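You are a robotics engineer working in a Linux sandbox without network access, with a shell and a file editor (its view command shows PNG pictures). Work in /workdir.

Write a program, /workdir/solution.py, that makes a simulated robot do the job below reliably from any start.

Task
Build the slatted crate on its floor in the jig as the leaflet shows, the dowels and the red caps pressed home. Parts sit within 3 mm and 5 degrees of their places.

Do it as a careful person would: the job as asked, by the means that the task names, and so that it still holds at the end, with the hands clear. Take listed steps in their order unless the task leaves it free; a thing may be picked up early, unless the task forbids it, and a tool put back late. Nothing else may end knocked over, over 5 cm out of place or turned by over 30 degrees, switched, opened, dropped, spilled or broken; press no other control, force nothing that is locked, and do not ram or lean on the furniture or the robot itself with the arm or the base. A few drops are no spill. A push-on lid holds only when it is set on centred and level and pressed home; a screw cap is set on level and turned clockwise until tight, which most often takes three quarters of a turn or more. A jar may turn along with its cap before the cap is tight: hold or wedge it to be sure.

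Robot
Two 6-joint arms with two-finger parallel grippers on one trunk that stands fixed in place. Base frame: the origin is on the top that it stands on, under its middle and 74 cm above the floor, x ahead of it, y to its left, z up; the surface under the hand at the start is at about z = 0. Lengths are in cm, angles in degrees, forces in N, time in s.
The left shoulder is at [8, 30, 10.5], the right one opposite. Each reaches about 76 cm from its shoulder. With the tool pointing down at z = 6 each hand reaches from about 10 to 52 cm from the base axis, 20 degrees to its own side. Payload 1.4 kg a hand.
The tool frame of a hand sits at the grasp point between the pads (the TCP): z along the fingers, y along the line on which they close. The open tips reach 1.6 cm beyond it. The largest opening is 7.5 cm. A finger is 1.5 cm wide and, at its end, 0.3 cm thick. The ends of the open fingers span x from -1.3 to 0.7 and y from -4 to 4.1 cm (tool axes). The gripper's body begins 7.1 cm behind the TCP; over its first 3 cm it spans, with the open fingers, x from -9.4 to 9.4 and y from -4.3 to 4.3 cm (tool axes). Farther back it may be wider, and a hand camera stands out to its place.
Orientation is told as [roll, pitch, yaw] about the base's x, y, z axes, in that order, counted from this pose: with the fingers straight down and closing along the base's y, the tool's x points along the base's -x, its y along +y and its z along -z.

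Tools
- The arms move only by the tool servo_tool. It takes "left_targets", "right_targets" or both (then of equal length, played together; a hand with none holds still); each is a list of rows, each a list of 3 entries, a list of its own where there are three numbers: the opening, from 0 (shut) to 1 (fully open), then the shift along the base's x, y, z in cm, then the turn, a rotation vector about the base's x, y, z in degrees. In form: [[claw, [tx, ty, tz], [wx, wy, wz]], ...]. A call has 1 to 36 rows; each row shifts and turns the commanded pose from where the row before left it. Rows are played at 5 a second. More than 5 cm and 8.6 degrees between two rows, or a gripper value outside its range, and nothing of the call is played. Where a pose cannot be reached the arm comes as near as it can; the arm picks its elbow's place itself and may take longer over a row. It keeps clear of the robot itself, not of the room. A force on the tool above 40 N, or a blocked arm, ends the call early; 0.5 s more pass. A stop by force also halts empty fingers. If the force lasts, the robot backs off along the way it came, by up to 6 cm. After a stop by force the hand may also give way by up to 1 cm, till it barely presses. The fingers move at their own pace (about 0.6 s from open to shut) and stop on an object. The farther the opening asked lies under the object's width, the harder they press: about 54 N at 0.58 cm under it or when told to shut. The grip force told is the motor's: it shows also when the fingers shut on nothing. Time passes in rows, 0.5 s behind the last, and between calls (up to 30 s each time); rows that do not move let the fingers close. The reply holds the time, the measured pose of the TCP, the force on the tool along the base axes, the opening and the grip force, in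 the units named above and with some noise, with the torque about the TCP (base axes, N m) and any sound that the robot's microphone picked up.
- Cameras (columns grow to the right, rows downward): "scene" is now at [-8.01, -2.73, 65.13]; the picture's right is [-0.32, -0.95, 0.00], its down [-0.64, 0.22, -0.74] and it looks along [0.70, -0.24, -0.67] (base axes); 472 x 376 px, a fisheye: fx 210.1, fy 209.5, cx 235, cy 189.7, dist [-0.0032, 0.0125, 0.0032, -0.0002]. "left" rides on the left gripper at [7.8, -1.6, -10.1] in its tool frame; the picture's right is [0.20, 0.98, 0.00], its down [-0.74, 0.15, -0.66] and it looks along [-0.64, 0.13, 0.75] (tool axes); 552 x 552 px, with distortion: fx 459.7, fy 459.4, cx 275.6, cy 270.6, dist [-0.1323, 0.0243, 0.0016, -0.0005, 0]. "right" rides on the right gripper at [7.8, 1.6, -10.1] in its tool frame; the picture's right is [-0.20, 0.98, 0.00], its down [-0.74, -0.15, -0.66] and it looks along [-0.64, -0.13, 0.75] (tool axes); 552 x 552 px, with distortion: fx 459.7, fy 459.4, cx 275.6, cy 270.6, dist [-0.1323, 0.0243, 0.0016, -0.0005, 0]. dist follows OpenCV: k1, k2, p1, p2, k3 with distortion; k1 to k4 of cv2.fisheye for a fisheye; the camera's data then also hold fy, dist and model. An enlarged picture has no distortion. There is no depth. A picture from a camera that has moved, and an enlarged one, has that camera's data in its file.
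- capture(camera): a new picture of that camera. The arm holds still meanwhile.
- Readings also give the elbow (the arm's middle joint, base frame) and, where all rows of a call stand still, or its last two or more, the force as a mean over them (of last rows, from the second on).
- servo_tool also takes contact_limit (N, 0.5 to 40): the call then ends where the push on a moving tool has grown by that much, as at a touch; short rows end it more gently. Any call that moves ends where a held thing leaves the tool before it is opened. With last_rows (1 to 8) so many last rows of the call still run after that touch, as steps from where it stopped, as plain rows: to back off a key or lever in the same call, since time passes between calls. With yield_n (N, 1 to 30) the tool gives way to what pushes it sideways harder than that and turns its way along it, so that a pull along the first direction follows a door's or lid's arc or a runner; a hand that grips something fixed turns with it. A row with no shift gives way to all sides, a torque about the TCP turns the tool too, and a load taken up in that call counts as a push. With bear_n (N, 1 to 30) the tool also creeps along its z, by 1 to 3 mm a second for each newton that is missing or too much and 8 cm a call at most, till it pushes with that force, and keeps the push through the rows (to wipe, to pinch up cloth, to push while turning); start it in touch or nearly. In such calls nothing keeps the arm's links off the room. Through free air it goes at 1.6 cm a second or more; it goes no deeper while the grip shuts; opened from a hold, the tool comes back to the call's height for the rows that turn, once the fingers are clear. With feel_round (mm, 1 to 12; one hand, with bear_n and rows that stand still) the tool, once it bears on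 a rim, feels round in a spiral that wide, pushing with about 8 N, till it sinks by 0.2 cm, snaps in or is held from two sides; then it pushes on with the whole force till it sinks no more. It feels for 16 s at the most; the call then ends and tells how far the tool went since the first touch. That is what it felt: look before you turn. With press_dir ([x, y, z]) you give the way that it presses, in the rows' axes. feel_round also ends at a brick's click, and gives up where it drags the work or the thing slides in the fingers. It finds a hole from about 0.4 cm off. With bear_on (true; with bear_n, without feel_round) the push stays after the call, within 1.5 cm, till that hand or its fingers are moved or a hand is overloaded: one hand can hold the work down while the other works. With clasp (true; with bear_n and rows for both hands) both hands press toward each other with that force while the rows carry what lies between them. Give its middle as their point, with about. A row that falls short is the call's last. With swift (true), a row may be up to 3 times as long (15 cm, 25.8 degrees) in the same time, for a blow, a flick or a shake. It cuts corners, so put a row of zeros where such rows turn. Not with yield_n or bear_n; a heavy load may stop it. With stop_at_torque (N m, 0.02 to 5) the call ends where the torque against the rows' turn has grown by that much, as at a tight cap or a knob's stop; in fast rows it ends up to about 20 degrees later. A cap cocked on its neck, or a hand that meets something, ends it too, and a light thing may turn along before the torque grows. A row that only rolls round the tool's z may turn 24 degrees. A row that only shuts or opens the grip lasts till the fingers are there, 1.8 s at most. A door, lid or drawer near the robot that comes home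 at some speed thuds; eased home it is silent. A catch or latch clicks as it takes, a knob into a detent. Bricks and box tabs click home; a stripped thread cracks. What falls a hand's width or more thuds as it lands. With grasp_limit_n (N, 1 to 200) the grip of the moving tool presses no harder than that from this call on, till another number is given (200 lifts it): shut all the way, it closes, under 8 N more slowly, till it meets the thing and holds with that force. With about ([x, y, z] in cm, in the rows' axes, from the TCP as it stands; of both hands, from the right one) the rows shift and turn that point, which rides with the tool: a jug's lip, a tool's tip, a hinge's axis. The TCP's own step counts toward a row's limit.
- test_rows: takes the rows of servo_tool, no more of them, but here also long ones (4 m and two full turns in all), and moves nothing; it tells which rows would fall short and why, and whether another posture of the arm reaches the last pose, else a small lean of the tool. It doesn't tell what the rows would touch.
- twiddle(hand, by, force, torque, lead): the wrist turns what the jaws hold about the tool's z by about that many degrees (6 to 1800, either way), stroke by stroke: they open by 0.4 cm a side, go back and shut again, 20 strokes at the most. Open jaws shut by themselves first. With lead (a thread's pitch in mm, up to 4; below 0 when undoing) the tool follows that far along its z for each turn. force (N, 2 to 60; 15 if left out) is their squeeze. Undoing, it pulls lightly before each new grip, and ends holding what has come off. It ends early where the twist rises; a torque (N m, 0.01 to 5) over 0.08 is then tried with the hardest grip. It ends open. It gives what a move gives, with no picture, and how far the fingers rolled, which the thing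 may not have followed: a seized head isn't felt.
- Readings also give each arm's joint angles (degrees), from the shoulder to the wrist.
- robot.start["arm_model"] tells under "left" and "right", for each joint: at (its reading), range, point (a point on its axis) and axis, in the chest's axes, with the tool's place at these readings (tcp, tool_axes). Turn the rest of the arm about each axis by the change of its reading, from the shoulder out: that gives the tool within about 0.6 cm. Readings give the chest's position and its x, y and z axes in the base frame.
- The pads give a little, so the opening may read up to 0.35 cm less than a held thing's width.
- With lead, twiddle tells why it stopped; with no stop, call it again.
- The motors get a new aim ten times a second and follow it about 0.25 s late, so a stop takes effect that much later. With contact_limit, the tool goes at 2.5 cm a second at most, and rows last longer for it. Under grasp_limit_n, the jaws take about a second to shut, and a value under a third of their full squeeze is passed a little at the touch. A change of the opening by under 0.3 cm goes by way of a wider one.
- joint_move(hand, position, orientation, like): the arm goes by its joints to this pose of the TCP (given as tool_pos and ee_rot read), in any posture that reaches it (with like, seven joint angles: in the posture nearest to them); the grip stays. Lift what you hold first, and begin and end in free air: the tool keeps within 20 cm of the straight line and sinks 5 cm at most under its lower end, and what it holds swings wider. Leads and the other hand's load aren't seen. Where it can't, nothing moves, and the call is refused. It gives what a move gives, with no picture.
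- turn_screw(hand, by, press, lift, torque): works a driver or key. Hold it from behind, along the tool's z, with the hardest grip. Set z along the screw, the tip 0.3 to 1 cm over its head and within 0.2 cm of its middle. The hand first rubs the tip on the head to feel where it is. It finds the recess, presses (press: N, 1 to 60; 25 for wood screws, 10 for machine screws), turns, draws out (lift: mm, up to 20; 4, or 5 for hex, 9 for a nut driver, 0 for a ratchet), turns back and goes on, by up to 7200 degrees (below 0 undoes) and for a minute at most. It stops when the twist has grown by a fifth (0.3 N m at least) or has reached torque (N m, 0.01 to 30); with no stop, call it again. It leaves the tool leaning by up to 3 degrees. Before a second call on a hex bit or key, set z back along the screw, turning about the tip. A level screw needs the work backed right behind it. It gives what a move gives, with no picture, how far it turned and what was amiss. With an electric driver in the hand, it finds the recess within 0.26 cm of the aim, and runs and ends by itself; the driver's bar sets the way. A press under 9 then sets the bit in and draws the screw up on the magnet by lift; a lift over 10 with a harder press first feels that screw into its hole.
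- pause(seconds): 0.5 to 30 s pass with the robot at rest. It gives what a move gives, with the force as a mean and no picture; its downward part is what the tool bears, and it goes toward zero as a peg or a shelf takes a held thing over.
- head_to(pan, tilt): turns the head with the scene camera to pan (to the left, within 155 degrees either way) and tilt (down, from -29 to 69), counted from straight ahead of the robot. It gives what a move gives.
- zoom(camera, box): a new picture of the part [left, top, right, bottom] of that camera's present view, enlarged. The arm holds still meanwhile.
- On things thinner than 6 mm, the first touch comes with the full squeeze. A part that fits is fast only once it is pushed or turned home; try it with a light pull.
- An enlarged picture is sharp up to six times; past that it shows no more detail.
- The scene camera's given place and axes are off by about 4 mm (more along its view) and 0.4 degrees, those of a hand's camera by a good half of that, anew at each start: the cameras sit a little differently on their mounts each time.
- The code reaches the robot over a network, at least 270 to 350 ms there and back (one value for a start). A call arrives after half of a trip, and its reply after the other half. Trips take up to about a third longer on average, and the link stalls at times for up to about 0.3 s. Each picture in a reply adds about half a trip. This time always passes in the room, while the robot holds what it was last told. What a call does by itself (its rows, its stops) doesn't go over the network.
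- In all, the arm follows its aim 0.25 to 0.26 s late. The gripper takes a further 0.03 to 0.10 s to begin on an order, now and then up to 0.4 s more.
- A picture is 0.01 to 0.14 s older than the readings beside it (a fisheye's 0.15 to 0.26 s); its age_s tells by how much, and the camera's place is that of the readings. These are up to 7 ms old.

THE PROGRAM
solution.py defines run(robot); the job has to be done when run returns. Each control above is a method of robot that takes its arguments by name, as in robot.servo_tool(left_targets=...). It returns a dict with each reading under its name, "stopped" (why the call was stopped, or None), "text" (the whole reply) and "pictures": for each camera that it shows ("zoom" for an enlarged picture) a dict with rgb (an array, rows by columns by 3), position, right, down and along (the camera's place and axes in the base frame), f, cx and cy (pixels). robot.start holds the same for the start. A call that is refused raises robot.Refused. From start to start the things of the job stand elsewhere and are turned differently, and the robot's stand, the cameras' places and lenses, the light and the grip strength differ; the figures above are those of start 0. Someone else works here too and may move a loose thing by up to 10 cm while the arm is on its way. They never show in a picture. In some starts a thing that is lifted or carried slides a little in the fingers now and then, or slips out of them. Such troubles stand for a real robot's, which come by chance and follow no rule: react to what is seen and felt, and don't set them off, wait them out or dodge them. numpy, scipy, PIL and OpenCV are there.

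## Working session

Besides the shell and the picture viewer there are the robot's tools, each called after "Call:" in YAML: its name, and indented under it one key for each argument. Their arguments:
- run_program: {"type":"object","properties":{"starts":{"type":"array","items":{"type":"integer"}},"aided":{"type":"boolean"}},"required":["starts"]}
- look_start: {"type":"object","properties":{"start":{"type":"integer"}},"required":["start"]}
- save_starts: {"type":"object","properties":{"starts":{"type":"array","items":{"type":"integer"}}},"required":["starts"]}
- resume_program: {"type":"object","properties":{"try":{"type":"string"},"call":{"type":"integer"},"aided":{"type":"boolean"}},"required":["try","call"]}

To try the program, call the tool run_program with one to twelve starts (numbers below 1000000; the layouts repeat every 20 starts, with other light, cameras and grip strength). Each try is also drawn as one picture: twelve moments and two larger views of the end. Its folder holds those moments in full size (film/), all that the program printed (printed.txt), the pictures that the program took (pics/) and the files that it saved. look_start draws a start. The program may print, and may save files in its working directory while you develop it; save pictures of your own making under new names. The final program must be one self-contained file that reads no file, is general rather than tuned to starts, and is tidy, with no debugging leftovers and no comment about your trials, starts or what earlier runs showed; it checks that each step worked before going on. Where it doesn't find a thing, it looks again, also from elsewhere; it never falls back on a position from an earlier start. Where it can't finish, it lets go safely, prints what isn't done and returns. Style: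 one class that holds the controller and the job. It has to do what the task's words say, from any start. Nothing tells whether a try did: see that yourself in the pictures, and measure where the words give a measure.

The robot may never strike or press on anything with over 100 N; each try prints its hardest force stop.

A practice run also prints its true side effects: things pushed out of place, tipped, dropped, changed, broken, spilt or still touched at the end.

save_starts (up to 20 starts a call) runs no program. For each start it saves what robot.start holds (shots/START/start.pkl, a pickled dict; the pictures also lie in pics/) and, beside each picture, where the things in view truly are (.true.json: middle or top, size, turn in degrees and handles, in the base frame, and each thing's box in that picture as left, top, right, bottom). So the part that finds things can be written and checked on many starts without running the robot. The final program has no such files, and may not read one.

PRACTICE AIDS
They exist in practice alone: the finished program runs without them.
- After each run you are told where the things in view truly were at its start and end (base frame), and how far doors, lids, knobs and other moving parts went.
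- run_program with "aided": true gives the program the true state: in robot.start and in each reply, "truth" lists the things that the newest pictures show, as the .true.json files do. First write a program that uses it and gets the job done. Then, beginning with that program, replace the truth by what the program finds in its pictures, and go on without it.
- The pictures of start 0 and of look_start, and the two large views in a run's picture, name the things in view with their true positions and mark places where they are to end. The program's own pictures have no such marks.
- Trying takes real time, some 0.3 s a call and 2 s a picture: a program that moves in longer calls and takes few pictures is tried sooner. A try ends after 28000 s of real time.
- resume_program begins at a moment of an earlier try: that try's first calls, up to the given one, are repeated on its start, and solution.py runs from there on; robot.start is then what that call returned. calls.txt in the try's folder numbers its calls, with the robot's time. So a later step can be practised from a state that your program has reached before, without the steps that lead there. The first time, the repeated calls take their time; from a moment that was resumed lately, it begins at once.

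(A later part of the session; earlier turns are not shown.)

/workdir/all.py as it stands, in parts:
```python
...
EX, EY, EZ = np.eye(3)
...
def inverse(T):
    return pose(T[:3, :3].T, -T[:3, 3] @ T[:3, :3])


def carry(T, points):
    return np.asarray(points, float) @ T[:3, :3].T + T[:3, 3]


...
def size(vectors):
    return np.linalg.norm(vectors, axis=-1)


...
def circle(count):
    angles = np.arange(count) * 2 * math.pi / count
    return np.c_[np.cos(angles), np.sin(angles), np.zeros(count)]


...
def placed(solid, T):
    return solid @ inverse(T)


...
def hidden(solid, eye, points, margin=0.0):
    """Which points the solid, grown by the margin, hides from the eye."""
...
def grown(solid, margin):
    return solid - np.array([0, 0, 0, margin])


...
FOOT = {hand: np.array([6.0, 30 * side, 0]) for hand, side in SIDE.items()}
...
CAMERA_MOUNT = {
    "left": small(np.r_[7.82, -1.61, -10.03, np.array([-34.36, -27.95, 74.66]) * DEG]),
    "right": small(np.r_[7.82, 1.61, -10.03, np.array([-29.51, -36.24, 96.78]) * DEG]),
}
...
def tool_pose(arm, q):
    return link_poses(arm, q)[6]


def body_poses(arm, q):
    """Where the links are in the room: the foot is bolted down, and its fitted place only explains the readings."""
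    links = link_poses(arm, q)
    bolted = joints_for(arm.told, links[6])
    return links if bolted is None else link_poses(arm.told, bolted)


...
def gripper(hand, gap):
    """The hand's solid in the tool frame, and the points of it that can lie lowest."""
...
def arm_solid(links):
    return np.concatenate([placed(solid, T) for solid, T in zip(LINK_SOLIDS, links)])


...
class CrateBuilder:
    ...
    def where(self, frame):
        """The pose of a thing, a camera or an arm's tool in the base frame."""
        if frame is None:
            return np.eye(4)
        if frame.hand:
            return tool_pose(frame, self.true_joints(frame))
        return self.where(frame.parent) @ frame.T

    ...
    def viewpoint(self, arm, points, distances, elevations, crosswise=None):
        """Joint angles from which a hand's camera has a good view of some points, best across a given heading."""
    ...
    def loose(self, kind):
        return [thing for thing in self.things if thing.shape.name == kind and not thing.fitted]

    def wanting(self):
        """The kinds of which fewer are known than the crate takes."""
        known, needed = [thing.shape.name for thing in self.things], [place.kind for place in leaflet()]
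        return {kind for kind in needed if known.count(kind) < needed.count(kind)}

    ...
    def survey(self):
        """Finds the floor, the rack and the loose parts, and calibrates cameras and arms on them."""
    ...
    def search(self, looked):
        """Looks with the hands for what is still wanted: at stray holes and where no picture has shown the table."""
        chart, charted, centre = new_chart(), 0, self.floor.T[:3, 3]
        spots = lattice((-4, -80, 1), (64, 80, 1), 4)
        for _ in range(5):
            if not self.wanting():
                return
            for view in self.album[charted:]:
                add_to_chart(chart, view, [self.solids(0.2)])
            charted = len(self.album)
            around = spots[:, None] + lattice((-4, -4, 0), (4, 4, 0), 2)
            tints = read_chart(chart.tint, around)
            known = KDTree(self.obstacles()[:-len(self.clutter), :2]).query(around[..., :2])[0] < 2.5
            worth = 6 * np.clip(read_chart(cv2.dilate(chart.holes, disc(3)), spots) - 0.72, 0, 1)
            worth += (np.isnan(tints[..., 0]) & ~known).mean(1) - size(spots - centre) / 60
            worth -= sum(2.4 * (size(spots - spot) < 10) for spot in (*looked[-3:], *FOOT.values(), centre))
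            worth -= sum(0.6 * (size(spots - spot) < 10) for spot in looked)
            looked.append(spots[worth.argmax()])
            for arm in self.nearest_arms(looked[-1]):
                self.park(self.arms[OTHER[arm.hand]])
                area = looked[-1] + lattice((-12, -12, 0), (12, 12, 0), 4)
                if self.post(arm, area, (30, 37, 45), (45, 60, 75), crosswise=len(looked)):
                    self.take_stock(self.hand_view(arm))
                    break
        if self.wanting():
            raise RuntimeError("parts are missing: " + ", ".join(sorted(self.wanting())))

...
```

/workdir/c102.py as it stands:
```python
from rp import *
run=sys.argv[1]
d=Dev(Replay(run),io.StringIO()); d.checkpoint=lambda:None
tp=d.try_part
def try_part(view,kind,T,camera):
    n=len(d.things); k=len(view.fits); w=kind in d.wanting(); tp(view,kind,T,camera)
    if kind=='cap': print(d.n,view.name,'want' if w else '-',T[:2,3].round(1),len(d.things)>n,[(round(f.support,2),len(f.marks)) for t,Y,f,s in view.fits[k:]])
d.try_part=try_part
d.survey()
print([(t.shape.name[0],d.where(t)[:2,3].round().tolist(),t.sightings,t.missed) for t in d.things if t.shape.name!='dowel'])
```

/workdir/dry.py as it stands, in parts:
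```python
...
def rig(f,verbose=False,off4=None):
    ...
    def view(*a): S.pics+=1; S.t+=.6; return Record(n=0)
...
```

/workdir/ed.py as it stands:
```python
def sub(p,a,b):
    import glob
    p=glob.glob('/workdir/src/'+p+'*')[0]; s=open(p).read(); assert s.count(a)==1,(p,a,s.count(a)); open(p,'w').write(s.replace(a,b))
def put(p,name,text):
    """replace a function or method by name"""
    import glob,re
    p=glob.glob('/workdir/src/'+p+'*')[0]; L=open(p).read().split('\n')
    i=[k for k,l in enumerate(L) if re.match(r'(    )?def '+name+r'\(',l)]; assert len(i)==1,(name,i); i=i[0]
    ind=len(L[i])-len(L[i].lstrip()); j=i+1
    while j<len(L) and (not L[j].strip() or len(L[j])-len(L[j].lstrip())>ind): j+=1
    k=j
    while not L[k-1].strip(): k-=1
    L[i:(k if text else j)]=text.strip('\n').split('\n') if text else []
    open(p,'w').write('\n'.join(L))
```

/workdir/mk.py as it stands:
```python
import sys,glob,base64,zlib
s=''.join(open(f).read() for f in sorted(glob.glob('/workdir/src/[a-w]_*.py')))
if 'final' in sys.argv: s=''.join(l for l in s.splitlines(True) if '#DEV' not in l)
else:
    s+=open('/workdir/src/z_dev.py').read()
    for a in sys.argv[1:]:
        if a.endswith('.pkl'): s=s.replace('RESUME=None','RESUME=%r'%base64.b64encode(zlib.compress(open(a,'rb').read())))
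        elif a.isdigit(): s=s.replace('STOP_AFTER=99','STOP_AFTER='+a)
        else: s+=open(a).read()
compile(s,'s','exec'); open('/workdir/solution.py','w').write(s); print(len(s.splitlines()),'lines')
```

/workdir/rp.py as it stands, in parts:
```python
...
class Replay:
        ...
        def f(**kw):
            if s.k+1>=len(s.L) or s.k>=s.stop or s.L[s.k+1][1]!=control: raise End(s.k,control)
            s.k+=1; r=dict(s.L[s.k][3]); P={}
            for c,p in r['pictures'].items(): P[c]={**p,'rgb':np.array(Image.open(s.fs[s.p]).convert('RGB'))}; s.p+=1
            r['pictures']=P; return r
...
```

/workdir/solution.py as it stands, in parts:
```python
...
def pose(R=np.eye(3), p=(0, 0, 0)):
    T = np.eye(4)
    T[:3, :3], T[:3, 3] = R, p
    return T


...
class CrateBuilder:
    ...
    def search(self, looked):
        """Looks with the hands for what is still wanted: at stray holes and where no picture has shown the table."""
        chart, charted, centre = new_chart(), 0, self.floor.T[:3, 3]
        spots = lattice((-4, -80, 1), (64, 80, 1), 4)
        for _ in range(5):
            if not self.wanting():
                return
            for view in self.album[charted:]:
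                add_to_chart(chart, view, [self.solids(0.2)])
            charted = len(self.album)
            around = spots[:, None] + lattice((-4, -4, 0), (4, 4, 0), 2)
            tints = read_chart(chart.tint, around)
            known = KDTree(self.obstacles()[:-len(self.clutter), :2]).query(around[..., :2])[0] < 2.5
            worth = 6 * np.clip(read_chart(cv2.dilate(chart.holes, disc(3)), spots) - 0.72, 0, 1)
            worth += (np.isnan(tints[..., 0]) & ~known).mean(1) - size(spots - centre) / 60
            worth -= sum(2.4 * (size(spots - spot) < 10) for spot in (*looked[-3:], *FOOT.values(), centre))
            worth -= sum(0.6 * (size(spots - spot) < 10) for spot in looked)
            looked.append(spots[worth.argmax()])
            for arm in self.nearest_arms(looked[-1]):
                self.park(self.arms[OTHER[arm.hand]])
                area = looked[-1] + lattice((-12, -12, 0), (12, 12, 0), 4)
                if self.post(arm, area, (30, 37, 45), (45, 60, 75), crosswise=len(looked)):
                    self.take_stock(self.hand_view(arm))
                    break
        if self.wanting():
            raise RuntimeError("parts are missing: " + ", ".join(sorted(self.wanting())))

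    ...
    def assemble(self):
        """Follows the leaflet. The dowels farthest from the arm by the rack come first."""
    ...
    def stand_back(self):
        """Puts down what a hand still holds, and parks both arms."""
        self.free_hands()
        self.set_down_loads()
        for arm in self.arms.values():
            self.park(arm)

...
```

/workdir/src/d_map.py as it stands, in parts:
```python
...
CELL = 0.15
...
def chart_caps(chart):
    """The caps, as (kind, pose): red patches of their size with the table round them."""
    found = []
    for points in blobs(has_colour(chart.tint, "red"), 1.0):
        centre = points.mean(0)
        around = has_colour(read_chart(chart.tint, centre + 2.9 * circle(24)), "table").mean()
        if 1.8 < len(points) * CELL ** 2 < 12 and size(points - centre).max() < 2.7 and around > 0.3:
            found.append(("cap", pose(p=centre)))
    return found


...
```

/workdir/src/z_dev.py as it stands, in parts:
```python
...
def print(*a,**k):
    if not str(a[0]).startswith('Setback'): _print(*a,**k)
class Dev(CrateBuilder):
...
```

Call:
run_program:
  starts: [1209,1219,1203]
  aided: true

```text
start 1209: the program ran to its end; ended at 488 s after 216 calls; force stops 0; side effects: none; picture: runs/048_start1209/film.png
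truly, at the start (base frame, cm): long drilled slat middle [19.5, 57.8, 0.8], turned -88.0 degrees; long drilled slat middle [36.6, 61.0, 0.8], turned -82.0 degrees; short drilled slat middle [58.7, 2.1, 0.8], turned 49.0 degrees; short drilled slat middle [58.2, 15.2, 0.8], turned -18.0 degrees; green slat middle [0.8, 48.8, 0.8], turned -64.0 degrees; green slat middle [44.3, 64.0, 0.8], turned -96.0 degrees; short drilled slat middle [10.1, -12.5, 0.8], turned 93.0 degrees; short drilled slat middle [12.4, 15.0, 0.8], turned -118.0 degrees; long drilled slat middle [49.9, 61.2, 0.8], turned -91.0 degrees; long drilled slat middle [27.1, 59.4, 0.8], turned 104.0 degrees; crate handle middle [31.6, 3.5, 2.3], turned -119.0 degrees; crate handle middle [56.6, 23.0, 2.3], turned 6.0 degrees; corner dowel middle [23.8, -11.0, 6.8], turned -90.0 degrees; corner dowel middle [28.8, -11.0, 6.8], turned -90.0 degrees; corner dowel middle [33.8, -11.0, 6.8], turned -90.0 degrees; corner dowel middle [38.8, -11.0, 6.8], turned -90.0 degrees
truly, at the end (base frame, cm): long drilled slat middle [19.5, 57.8, 0.8], turned -88.0 degrees; long drilled slat middle [36.6, 61.0, 0.8], turned -82.0 degrees; short drilled slat middle [58.7, 2.1, 0.8], turned 49.0 degrees; short drilled slat middle [58.2, 15.2, 0.8], turned -18.0 degrees; green slat middle [0.8, 48.8, 0.8], turned -64.0 degrees; green slat middle [44.3, 64.0, 0.8], turned -96.0 degrees; short drilled slat middle [10.1, -12.5, 0.8], turned 93.0 degrees; short drilled slat middle [12.4, 15.0, 0.8], turned -118.0 degrees; long drilled slat middle [49.9, 61.2, 0.8], turned -91.0 degrees; long drilled slat middle [27.1, 59.4, 0.8], turned 104.0 degrees; crate handle middle [31.6, 3.5, 2.3], turned -119.0 degrees; crate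 handle middle [56.6, 23.0, 2.3], turned 6.0 degrees; corner dowel middle [23.8, -11.0, 6.8], turned -90.0 degrees; corner dowel middle [28.8, -11.0, 6.8], turned -90.0 degrees; corner dowel middle [33.8, -11.0, 6.8], turned -90.0 degrees; corner dowel middle [38.8, -11.0, 6.8], turned -90.0 degrees
[13.9 28. ] asks 18 cpu 2 ('left', 3.8, [-5.0, -16.0]) call 160 held [-0.1 -0.   1.4] [ 0.1  0.  -1. ] doubts 2 down [18. -3.] 0
[23.2  2.3] asks 0 cpu 0 ('left', 7.4, [10.0, -7.0]) call 175 held [ 0.2 -0.   1.2] [-0.16 -0.   -0.99] doubts 0 down [12.  62.9] 0
[12.  62.9] asks 0 cpu 0 ('left', 3.8, [10.0, 16.0]) call 191 held [0.  0.  1.4] [-0.17  0.   -0.99] doubts 2 down [11.7 63. ] 0
[11.7 63. ] asks 0 cpu 0 ('left', 4.0, [9.0, 21.0]) call 209 held [0.1 0.  1.6] [-0.17  0.   -0.99] doubts 2 down [11.7 62.9] 0
FAIL KeyboardInterrupt() calls 216 pics 89 real 467 cpu 32 left 20

start 1219: the program ran to its end; ended at 280 s after 179 calls; force stops 0; side effects: none; picture: runs/048_start1219/film.png
truly, at the start (base frame, cm): long drilled slat middle [16.7, 60.8, 0.8], turned 68.0 degrees; long drilled slat middle [38.7, 69.8, 0.8], turned 96.0 degrees; short drilled slat middle [25.0, 2.5, 0.8], turned -94.0 degrees; short drilled slat middle [61.1, -6.0, 0.8], turned -123.0 degrees; green slat middle [29.1, 59.7, 0.8], turned -90.0 degrees; green slat middle [44.3, 60.0, 0.8], turned -90.0 degrees; short drilled slat middle [12.3, -5.1, 0.8], turned -127.0 degrees; short drilled slat middle [41.5, 14.3, 0.8], turned 0.0 degrees; long drilled slat middle [49.4, 43.8, 0.8], turned 95.0 degrees; long drilled slat middle [33.3, 60.0, 0.8], turned -90.0 degrees; crate handle middle [35.1, 3.0, 2.3], turned -76.0 degrees; crate handle middle [48.2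, -10.5, 2.3], turned -86.0 degrees; corner dowel middle [23.8, -11.0, 6.8], turned -90.0 degrees; corner dowel middle [28.8, -11.0, 6.8], turned -90.0 degrees; corner dowel middle [33.8, -11.0, 6.8], turned -90.0 degrees; corner dowel middle [38.8, -11.0, 6.8], turned -90.0 degrees
truly, at the end (base frame, cm): long drilled slat middle [16.7, 60.8, 0.8], turned 68.0 degrees; long drilled slat middle [38.7, 69.8, 0.8], turned 96.0 degrees; short drilled slat middle [25.0, 2.5, 0.8], turned -94.0 degrees; short drilled slat middle [61.1, -6.0, 0.8], turned -123.0 degrees; green slat middle [29.1, 59.7, 0.8], turned -90.0 degrees; green slat middle [44.3, 60.0, 0.8], turned -90.0 degrees; short drilled slat middle [12.3, -5.1, 0.8], turned -127.0 degrees; short drilled slat middle [41.5, 14.3, 0.8], turned 0.0 degrees; long drilled slat middle [49.4, 43.8, 0.8], turned 95.0 degrees; long drilled slat middle [33.3, 60.0, 0.8], turned -90.0 degrees; crate handle middle [35.1, 3.0, 2.3], turned -76.0 degrees; crate handle middle [48.2, -10.5, 2.3], turned -86.0 degrees; corner dowel middle [23.8, -11.0, 6.8], turned -90.0 degrees; corner dowel middle [28.8, -11.0, 6.8], turned -90.0 degrees; corner dowel middle [33.8, -11.0, 6.8], turned -90.0 degrees; corner dowel middle [38.8, -11.0, 6.8], turned -90.0 degrees
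[12.7 24.3] asks 10 cpu 0 ('right', 4.4, [-25.0, -0.0]) call 101 held [ 0.1 -0.   1. ] [ 0.41 -0.   -0.91] doubts 0 down [29.9 -3.1] 0
[16.4 15.7] asks 9 cpu 0 ('right', 7.3, [10.0, 7.0]) call 129 held [0.1 0.  1.4] [-0.17  0.   -0.98] doubts 0 down [9.  2.8] 0
[9.  2.8] asks 6 cpu 0 ('right', 3.8, [10.0, -16.0]) call 153 held [-0.1 -0.   1.3] [-0.17 -0.   -0.98] doubts 2 down [9.3 2.9] 0
[9.3 2.9] asks 6 cpu 0 ('right', 4.0, [9.0, -21.0]) ERR the right arm stopped (stopped in row 12 (right hand): the held thing left the tool; the commanded pose is now the measured one)
A cap slipped from the right hand.
FAIL KeyboardInterrupt() calls 179 pics 64 real 308 cpu 12 left 20

start 1203: the program ran to its end; ended at 258 s after 134 calls; force stops 1, the hardest at 46 N; side effects: none; picture: runs/048_start1203/film.png
truly, at the start (base frame, cm): long drilled slat middle [25.9, 33.9, 0.8], turned -85.0 degrees; long drilled slat middle [37.9, 28.3, 0.8], turned -89.0 degrees; short drilled slat middle [18.7, -22.9, 0.8], turned 171.0 degrees; short drilled slat middle [48.5, -26.0, 0.8], turned -91.0 degrees; green slat middle [15.9, 23.3, 0.8], turned -85.0 degrees; green slat middle [43.7, 30.3, 0.8], turned -94.0 degrees; short drilled slat middle [13.5, -1.9, 0.8], turned -58.0 degrees; short drilled slat middle [37.3, -27.1, 0.8], turned -117.0 degrees; long drilled slat middle [50.2, 30.2, 0.8], turned -91.0 degrees; long drilled slat middle [32.4, 33.7, 0.8], turned -89.0 degrees; crate handle middle [35.3, -46.5, 2.3], turned -179.0 degrees; crate handle middle [57.1, -20.4, 2.3], turned 119.0 degrees; corner dowel middle [33.8, -41.0, 6.8], turned -90.0 degrees; corner dowel middle [38.8, -41.0, 6.8], turned -90.0 degrees; dowel cap middle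 [20.6, -15.2, 1.1], turned -36.0 degrees; dowel cap middle [4.8, -17.8, 1.1], turned 25.0 degrees
truly, at the end (base frame, cm): long drilled slat middle [25.9, 33.9, 0.8], turned -85.0 degrees; long drilled slat middle [37.9, 28.3, 0.8], turned -89.0 degrees; short drilled slat middle [18.7, -22.9, 0.8], turned 171.0 degrees; short drilled slat middle [48.5, -26.0, 0.8], turned -91.0 degrees; green slat middle [15.9, 23.3, 0.8], turned -85.0 degrees; green slat middle [43.7, 30.3, 0.8], turned -94.0 degrees; short drilled slat middle [13.5, -1.9, 0.8], turned -58.0 degrees; short drilled slat middle [30.5, -25.9, 0.8], turned -101.0 degrees; long drilled slat middle [50.2, 30.2, 0.8], turned -91.0 degrees; long drilled slat middle [32.4, 33.7, 0.8], turned -89.0 degrees; crate handle middle [35.3, -46.5, 2.3], turned -179.0 degrees; crate handle middle [57.1, -20.4, 2.3], turned 119.0 degrees; corner dowel middle [23.8, -41.0, 6.8], turned -90.0 degrees; corner dowel middle [28.8, -41.0, 6.8], turned -90.0 degrees; corner dowel middle [33.8, -41.0, 6.8], turned -90.0 degrees; corner dowel middle [38.8, -41.0, 6.8], turned -90.0 degrees
[  4.7 -17.8] asks 3 cpu 0 ('right', 4.4, [-15.0, 0.0]) ERR the right arm stopped (stopped in row 7 (right hand): the force on the tool passed its limit at 46 N (the readings are from after the stop) (hand on the robot's body); the commanded pose is now the measured one)
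[ 27.9 -15.9] asks 1 cpu 0 ('right', 7.4, [10.0, -7.0]) call 97 held [-0.  -0.   1.3] [-0.17 -0.   -0.99] doubts 0 down [ 41.8 -32.9] 0
[ 41.8 -32.9] asks 0 cpu 0 ('right', 3.8, [10.0, 16.0]) call 112 held [-0.   0.   1.5] [-0.16  0.   -0.99] doubts 2 down [ 41.8 -32.6] 0
[ 41.8 -32.6] asks 0 cpu 0 ('right', 4.0, [9.0, 21.0]) call 127 held [0.  0.  1.5] [-0.16  0.   -0.99] doubts 2 down [ 41.8 -32.5] 0
FAIL KeyboardInterrupt() calls 134 pics 62 real 284 cpu 14 left 20
```

```bash
cd /workdir && cp final_045.py solution.py; cut -c1-60 dry_out.txt
```

```text
/st_0 ok t 1262 calls 349 pics 324 cpu 13  Rd1/20 Rd0/10 Rd0
/st_1 ok t 1397 calls 383 pics 358 cpu 18 ??? RAKE[ Ll7?????
/st_2 ok t 1250 calls 348 pics 319 cpu 11  Rd0/10 Rd0/10 Rd0
/st_3 ok t 1430 calls 381 pics 351 cpu 33 ??? RAKE[ Rg15????
/st_4 ok t 1513 calls 407 pics 361 cpu 24  RAKE[ Ll12???>] L
/st_5 ok t 1272 calls 350 pics 319 cpu 15  Rd0/10 Rd0/10 Rd0
/st_6 ok t 1400 calls 391 pics 366 cpu 23  RAKE[ Ll6???>] Ld
/st_7 ok t 1338 calls 370 pics 333 cpu 18  Ld2/35 Ld0/10 Ld2
/st_8 ok t 1404 calls 388 pics 365 cpu 39  RAKE[ Ll8???>] RA
/st_9 ok t 1428 calls 387 pics 356 cpu 22  RAKE[ Ll6???>] Ld
st_10 ok t 1254 calls 347 pics 319 cpu 10  Rd0/10 Rd0/10 Rd0
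st_11 ok t 1279 calls 347 pics 315 cpu 14 ????????? Rd2/35??
st_12 ok t 1428 calls 391 pics 364 cpu 29  RAKE[ Rl5???>] RA
st_13 ok t 1268 calls 348 pics 319 cpu 17  Ld0/10 Ld1/15 Ld1
st_14 ok t 1380 calls 383 pics 361 cpu 20  RAKE[ Ll7???>] Ld
st_15 ok t 1256 calls 351 pics 320 cpu 18  Rd0/10 Rd0/10 Rd0
st_16 ok t 1248 calls 339 pics 319 cpu 17  Ld0/10 Ld0/9 Ld0/
st_17 ok t 1257 calls 348 pics 324 cpu 16  Ld1/15 Ld1/15 Ld1
st_18 ok t 1306 calls 349 pics 323 cpu 22 ?????? Rd3/36??? L
st_19 ok t 1360 calls 372 pics 352 cpu 31  RAKE[ Ll10???>] L
```

```bash
cd /workdir && grep -v "fall short\|in reach" runs/048_start1209/log.txt | sed -n '/^7[0-9] /,/pick left cap/p' | cut -c1-120 | sed 's/|.*//' | head -40; grep -v "fall short\|in reach" runs/048_start1203/log.txt | grep -A4 "pick right cap" | cut -c1-220 | head -6;  grep "SETBACK" runs/048_start1203/log.txt | sed 's/.*@//'; timeout 100 python c102.py 048_start1209 | grep -v 'False \[\]' | cut -c1-700
```

```text
71     v 71 r  
73     v 73 r  
75     v 75 r  
79     v 79 r f0:62 s1:81 s2:66 h3:67 c4:77 h5:66 c6:81 c7:66 l10:63 s11:68 s12:80 l14:56 
82     v 82 s s1:79 h5:73 c7:80 d16:25X124 d17:20X124 d18:34X124 d19:53 
87     v 87 r f0:73 l9:80 s11:82 l13:74 l14:73 g15:63 
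91     v 91 l f0:75 l9:68 s11:80 l13:75 l14:82 g15:74 
93     v 93 l f0:76 s2:76 h3:70 c4:71 h5:70 c7:78 s11:80 
95     v 95 l f0:79 s2:75 h3:74 c4:78 l9:73 l10:70 l13:78 
97     v 97 l f0:73 c6:81 s11:83 l14:70 
97 SETBACK parts are missing: cap @ search
99     v 99 l f0:66 s2:69 h3:63 c4:70 g8:58 l10:60 
101     v 101 l f0:79 g8:75 l9:80 l10:78 
104     v 104 r  
107     v 107 l f0:62 h5:74 c6:83 s11:81 
109     v 109 l f0:82 g8:74 l9:76 l10:72 l13:79 l14:82 
109 SETBACK parts are missing: cap @ search
111     v 111 l f0:65 s1:77 s2:69 h3:63 c4:70 h5:76 
113     v 113 l f0:67 s2:69 h3:65 c4:71 l9:69 
115     v 115 l c6:78 s11:58 s12:31X122 d16:71 d17:74 
117     v 117 l f0:74 h3:74 c4:77 g8:69 l9:80 l10:71 
119     v 119 l f0:69 h5:70 c7:82 s11:76 d18:67 
119 SETBACK parts are missing: cap @ search
122     v 122 l f0:76 g8:70 l9:74 l13:73 l14:76 g15:73 
124     v 124 l f0:82 s1:76 s2:80 h3:67 c4:79 
128     v 128 r f0:55 h5:81 c6:82 c7:81 s11:83 l14:76 
146    slow plan_fetch 9
146 pick left cap [13.9 28.  -0. ] cost 5.0 gap 3.8119176107621966 at [ 0.2 -0.2  2.4] pitch/roll [ -4.8 -16. ] q [ 20. 
80 pick right cap [  4.7 -17.8   0. ] cost 2.6 gap 4.4 at [0.1 0.2 2.2] pitch/roll [-15.   0.] q [ 91.  -4. 136.  62.  85.  15.]
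85     v 85 r c9:84 s13:69 | d17[-1,-1,0] d18[-1,0,0] d19[-1,-1,0] d20[-1,0,0]
86    ! ["stopped in row 7 (right hand): the force on the tool passed its limit at 46 N (the readings are from after the stop) (hand on the robot's body); the commanded pose is now the measured one"]
86 SETBACK the right arm stopped (stopped in row 7 (right hand): the force on the tool passed its limit at 46 N (the readings are from after the stop) (hand on the robot's body); the commanded pose is now the measured on
88 pick right cap [ 27.9 -15.9   0. ] cost 3.4 gap 7.4 at [-1.   1.4  2.4] pitch/roll [ 9.9 -7. ] q [ 33.  -1. 128.  43.  83.   5.]
91     v 91 r f0:62 s3:78 c4:73 | d17[-1,-1,0] d18[-1,0,0] d19[-1,-1,0] d20[-1,0,0]
 pick glide follow play
34 scene want [49.  30.8] True [(np.float64(0.78), 44)]
34 scene want [22.  15.8] True [(np.float64(0.79), 42)]
34 scene want [22.8  2.3] True [(np.float64(0.85), 42)]
79 right want [22.8 13.4] False [(np.float64(0.35), 44)]
93 left want [22.7 13.7] False [(np.float64(0.12), 29)]
Setback: parts are missing: cap.
Setback: parts are missing: cap.
Setback: parts are missing: cap.
128 right want [14.3 28. ] True [(np.float64(0.71), 28)]
[('f', [35.0, 30.0], 0, 0), ('s', [59.0, 2.0], 8, 0), ('s', [58.0, 15.0], 12, 0), ('h', [57.0, 23.0], 12, 0), ('c', [50.0, 31.0], 11, 0), ('h', [32.0, 3.0], 13, 0), ('c', [22.0, 16.0], 10, 0), ('c', [23.0, 2.0], 9, 0), ('g', [44.0, 64.0], 11, 0), ('l', [37.0, 61.0], 13, 0), ('l', [50.0, 61.0], 12, 0), ('s', [12.0, 15.0], 12, 0), ('s', [10.0, -13.0], 5, 1), ('l', [27.0, 59.0], 9, 0), ('l', [19.0, 58.0], 14, 0), ('g', [1.0, 49.0], 4, 0), ('c', [14.0, 28.0], 0, 0)]
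```

```bash
cd /workdir && grep -n "def blobs" -A8 src/d_map.py; python - <<'EOF'
from ed import *
sub('d_','if 1.8 < len(points) * CELL ** 2 < 12','if 1.0 < len(points) * CELL ** 2 < 12')
sub('m_','''            worth -= sum(2.4 * (size(spots - spot) < 10) for spot in (*looked[-3:], *FOOT.values(), centre))
''','''            worth -= sum(2.4 * (size(spots - spot) < 10) for spot in (*looked[-3:], *FOOT.values(), centre))
            worth += sum(3.2 * (size(spots - foot - 9 * EX) < 3) for foot in FOOT.values() if "cap" in self.wanting())
''')
EOF
cat > c107.py <<'EOF'
from rp import *
d=Dev(Replay(sys.argv[1]),io.StringIO()); d.checkpoint=lambda:None
tp=d.try_part
def try_part(view,kind,T,camera):
    n=len(d.things); k=len(view.fits); tp(view,kind,T,camera)
    if kind=='cap' and view.fits[k:]: print(d.n,view.n,view.name,T[:2,3].round(1),len(d.things)>n,[(round(float(f.support),2),len(f.marks)) for t,Y,f,s in view.fits[k:]])
d.try_part=try_part; po=d.post
def post(arm,area,*a,**k):
    q=d.viewpoint(arm,area,*a[:2],crosswise=k.get('crosswise')) if len(a)==2 else None
    if q is not None:
        cam=tool_pose(arm,q)@CAMERA_MOUNT[arm.hand]; P=np.array([13.9,28,1.6])+circle(8); r=carry(inverse(cam),P)
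        print('post',d.n,arm.hand,area.mean(0),'eye',cam[:3,3].round(),'hidden',hidden(np.r_[grown(arm_solid(body_poses(arm,q)),.8),placed(gripper(arm.hand,7.5).solid[:-2],tool_pose(arm,q))],cam[:3,3],P,.4).sum(),'frame',(abs(r[:,:2]).max(1)<.58*r[:,2]).sum()); raise End
    return po(arm,area,*a,**k)
d.post=post
try: d.survey()
except End: pass
print(d.n,[d.where(t)[:2,3].round().tolist() for t in d.loose('cap')])
EOF
(python c107.py 048_start1209; python c107.py 048_start1203; python c107.py 047_start1212 ) > o1.txt 2>&1 & (python c107.py 046_start1229; python c107.py 047_start1208; python c107.py 048_start1219) > o2.txt 2>&1; wait; cat o1.txt o2.txt
```

```text
164:def blobs(mask, thinnest):
165-    """The points of each patch of a mask, without its parts that are thinner than this."""
166-    mask = cv2.morphologyEx(mask.astype(np.uint8), cv2.MORPH_OPEN, disc(thinnest / 2))
167-    labels = ndimage.label(mask)[0]
168-    return [cell_points(np.argwhere(labels[box] == k + 1) + [box[0].start, box[1].start])
169-            for k, box in enumerate(ndimage.find_objects(labels))]
170-
171-
172-def chart_caps(chart):
34 10 scene [49.  30.8] True [(0.78, 44)]
34 11 scene [22.  15.8] True [(0.79, 42)]
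34 11 scene [22.8  2.3] True [(0.85, 42)]
34 16 scene [14.  27.3] True [(0.8, 24)]
82 [[50.0, 31.0], [22.0, 16.0], [23.0, 2.0], [14.0, 28.0]]
32 9 scene [50.3 -3.4] True [(0.86, 42)]
32 11 scene [ 20.1 -15.2] True [(0.85, 42)]
32 11 scene [ 27.4 -15.9] True [(0.85, 42)]
32 22 scene [  4.5 -17.7] True [(0.85, 42)]
77 [[51.0, -3.0], [21.0, -15.0], [28.0, -16.0], [5.0, -18.0]]
32 11 scene [11.6 -6.1] True [(0.84, 42)]
32 11 scene [ 21.  -13.2] True [(0.84, 42)]
32 22 scene [ 15.2 -23.4] True [(0.85, 42)]
44 44 left [ 15.2 -34.2] False [(0.32, 44)]
44 44 left [ 15.9 -21.1] False [(0.22, 44)]
post 78 left [ 16. -32.   1.] eye [  3. -19.  33.] hidden 3 frame 0
78 [[12.0, -6.0], [21.0, -13.0], [16.0, -24.0]]
32 10 scene [49.2 30.8] True [(0.84, 44)]
32 11 scene [22.1 15.7] True [(0.85, 42)]
32 11 scene [22.9  2.2] True [(0.85, 42)]
32 16 scene [14.  27.3] True [(0.85, 24)]
81 [[50.0, 31.0], [23.0, 16.0], [23.0, 2.0], [14.0, 28.0]]
32 11 scene [7.2 6.4] True [(0.85, 42)]
32 11 scene [17.  14.2] True [(0.84, 42)]
32 16 scene [10.4 18.8] True [(0.82, 42)]
65 65 right [11.2 16.7] False [(0.22, 30)]
65 65 right [15.9 28.2] True [(0.84, 44)]
80 [[7.0, 7.0], [17.0, 14.0], [11.0, 19.0], [16.0, 29.0]]
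32 11 scene [10.7 11.7] True [(0.84, 42)]
32 11 scene [16.1 15.4] True [(0.85, 42)]
32 16 scene [12.4 24.1] True [(0.84, 42)]
32 16 scene [20.9 33.1] True [(0.85, 38)]
80 [[11.0, 12.0], [16.0, 16.0], [13.0, 24.0], [21.0, 33.0]]
```

```bash
cd /workdir && python - <<'EOF'
from ed import *
sub('m_','''        """Looks with the hands for what is still wanted: at stray holes and where no picture has shown the table."""
''','''        """Looks with the hands for what is still wanted: at stray holes, under the shoulders, at unseen table."""
''')
EOF
python mk.py final && awk 'length>120' solution.py; cat > unused.py <<'EOF'
import ast,re
src=open('/workdir/solution.py').read()
t=ast.parse(src)
names=set()
for n in ast.walk(t):
    if isinstance(n,(ast.FunctionDef,ast.ClassDef)): names.add(n.name)
for n in t.body:
    if isinstance(n,ast.Assign):
        for x in ast.walk(n.targets[0]):
            if isinstance(x,ast.Name): names.add(x.id)
    if isinstance(n,(ast.Import,ast.ImportFrom)):
        for a in n.names: names.add(a.asname or a.name)
print([nm for nm in sorted(names) if len(re.findall(r'\b'+nm+r'\b',src))<2], 'DEV' in src, 'open(' in src, 'truth' in src)
EOF
python unused.py; cat > c108.py <<'EOF'
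from dry import *
for f,p in (('keep/c1217.pkl',(14.9,29.2)),('keep/c1206.pkl',(23.8,25.7))):
    d=rig(f); caps=d.loose('cap'); cap=min(caps,key=lambda c:size(c.T[:2,3]-p)); cap.T=pose(p=(*p,0))
    try: d.assemble(); d.stand_back(); print('ok',''.join(d.S.ev))
    except RuntimeError as e: print('FAIL',e,''.join(d.S.ev))
EOF
python c108.py & python dry.py 17 9; wait; cp solution.py final_049.py; rm -rf src_049; cp -r src src_049
```

```text
2849 lines
['__init__'] False False False
ok ?????? Lc1/15?????? Lc1/15??? Lc1/10?????? Lc4/-5???> Lc0/10
ok ??? Lc0/10?????? Lc1/15??? Lc1/15??? Rc6/-5???> Lc0/10
st_17 ok t 1257 calls 348 pics 324 cpu 16  Ld1/15 Ld1/15 Ld1/20 Ld2/30??? Ld0/10??? Ll5r4 Ll3r2 Ls0 Ls0 Lg5r4 Lg4r2 Ls1 Ls3 Ll5r4 Ll12??? Lh1??? Lh2????????? Lc1/15????????? Lc1/15??? Lc0/10??? Lc1/10
/st_9 ok t 1428 calls 387 pics 356 cpu 22  RAKE[ Ll6???>] Ld0/10 Ld1/14 Ld1/19 Ld2/29 Ld0/10 Ll3r2 Ll2?????? Ls0?????? Ls1????????? Lg3???r2 Lg4 Ls1 Rs2> Ls0 Ll3r2 Ll6 Lh1 Lh2??? Lc0/10??? Lc0/10?????? Lc0/10??? Lc1/10
```

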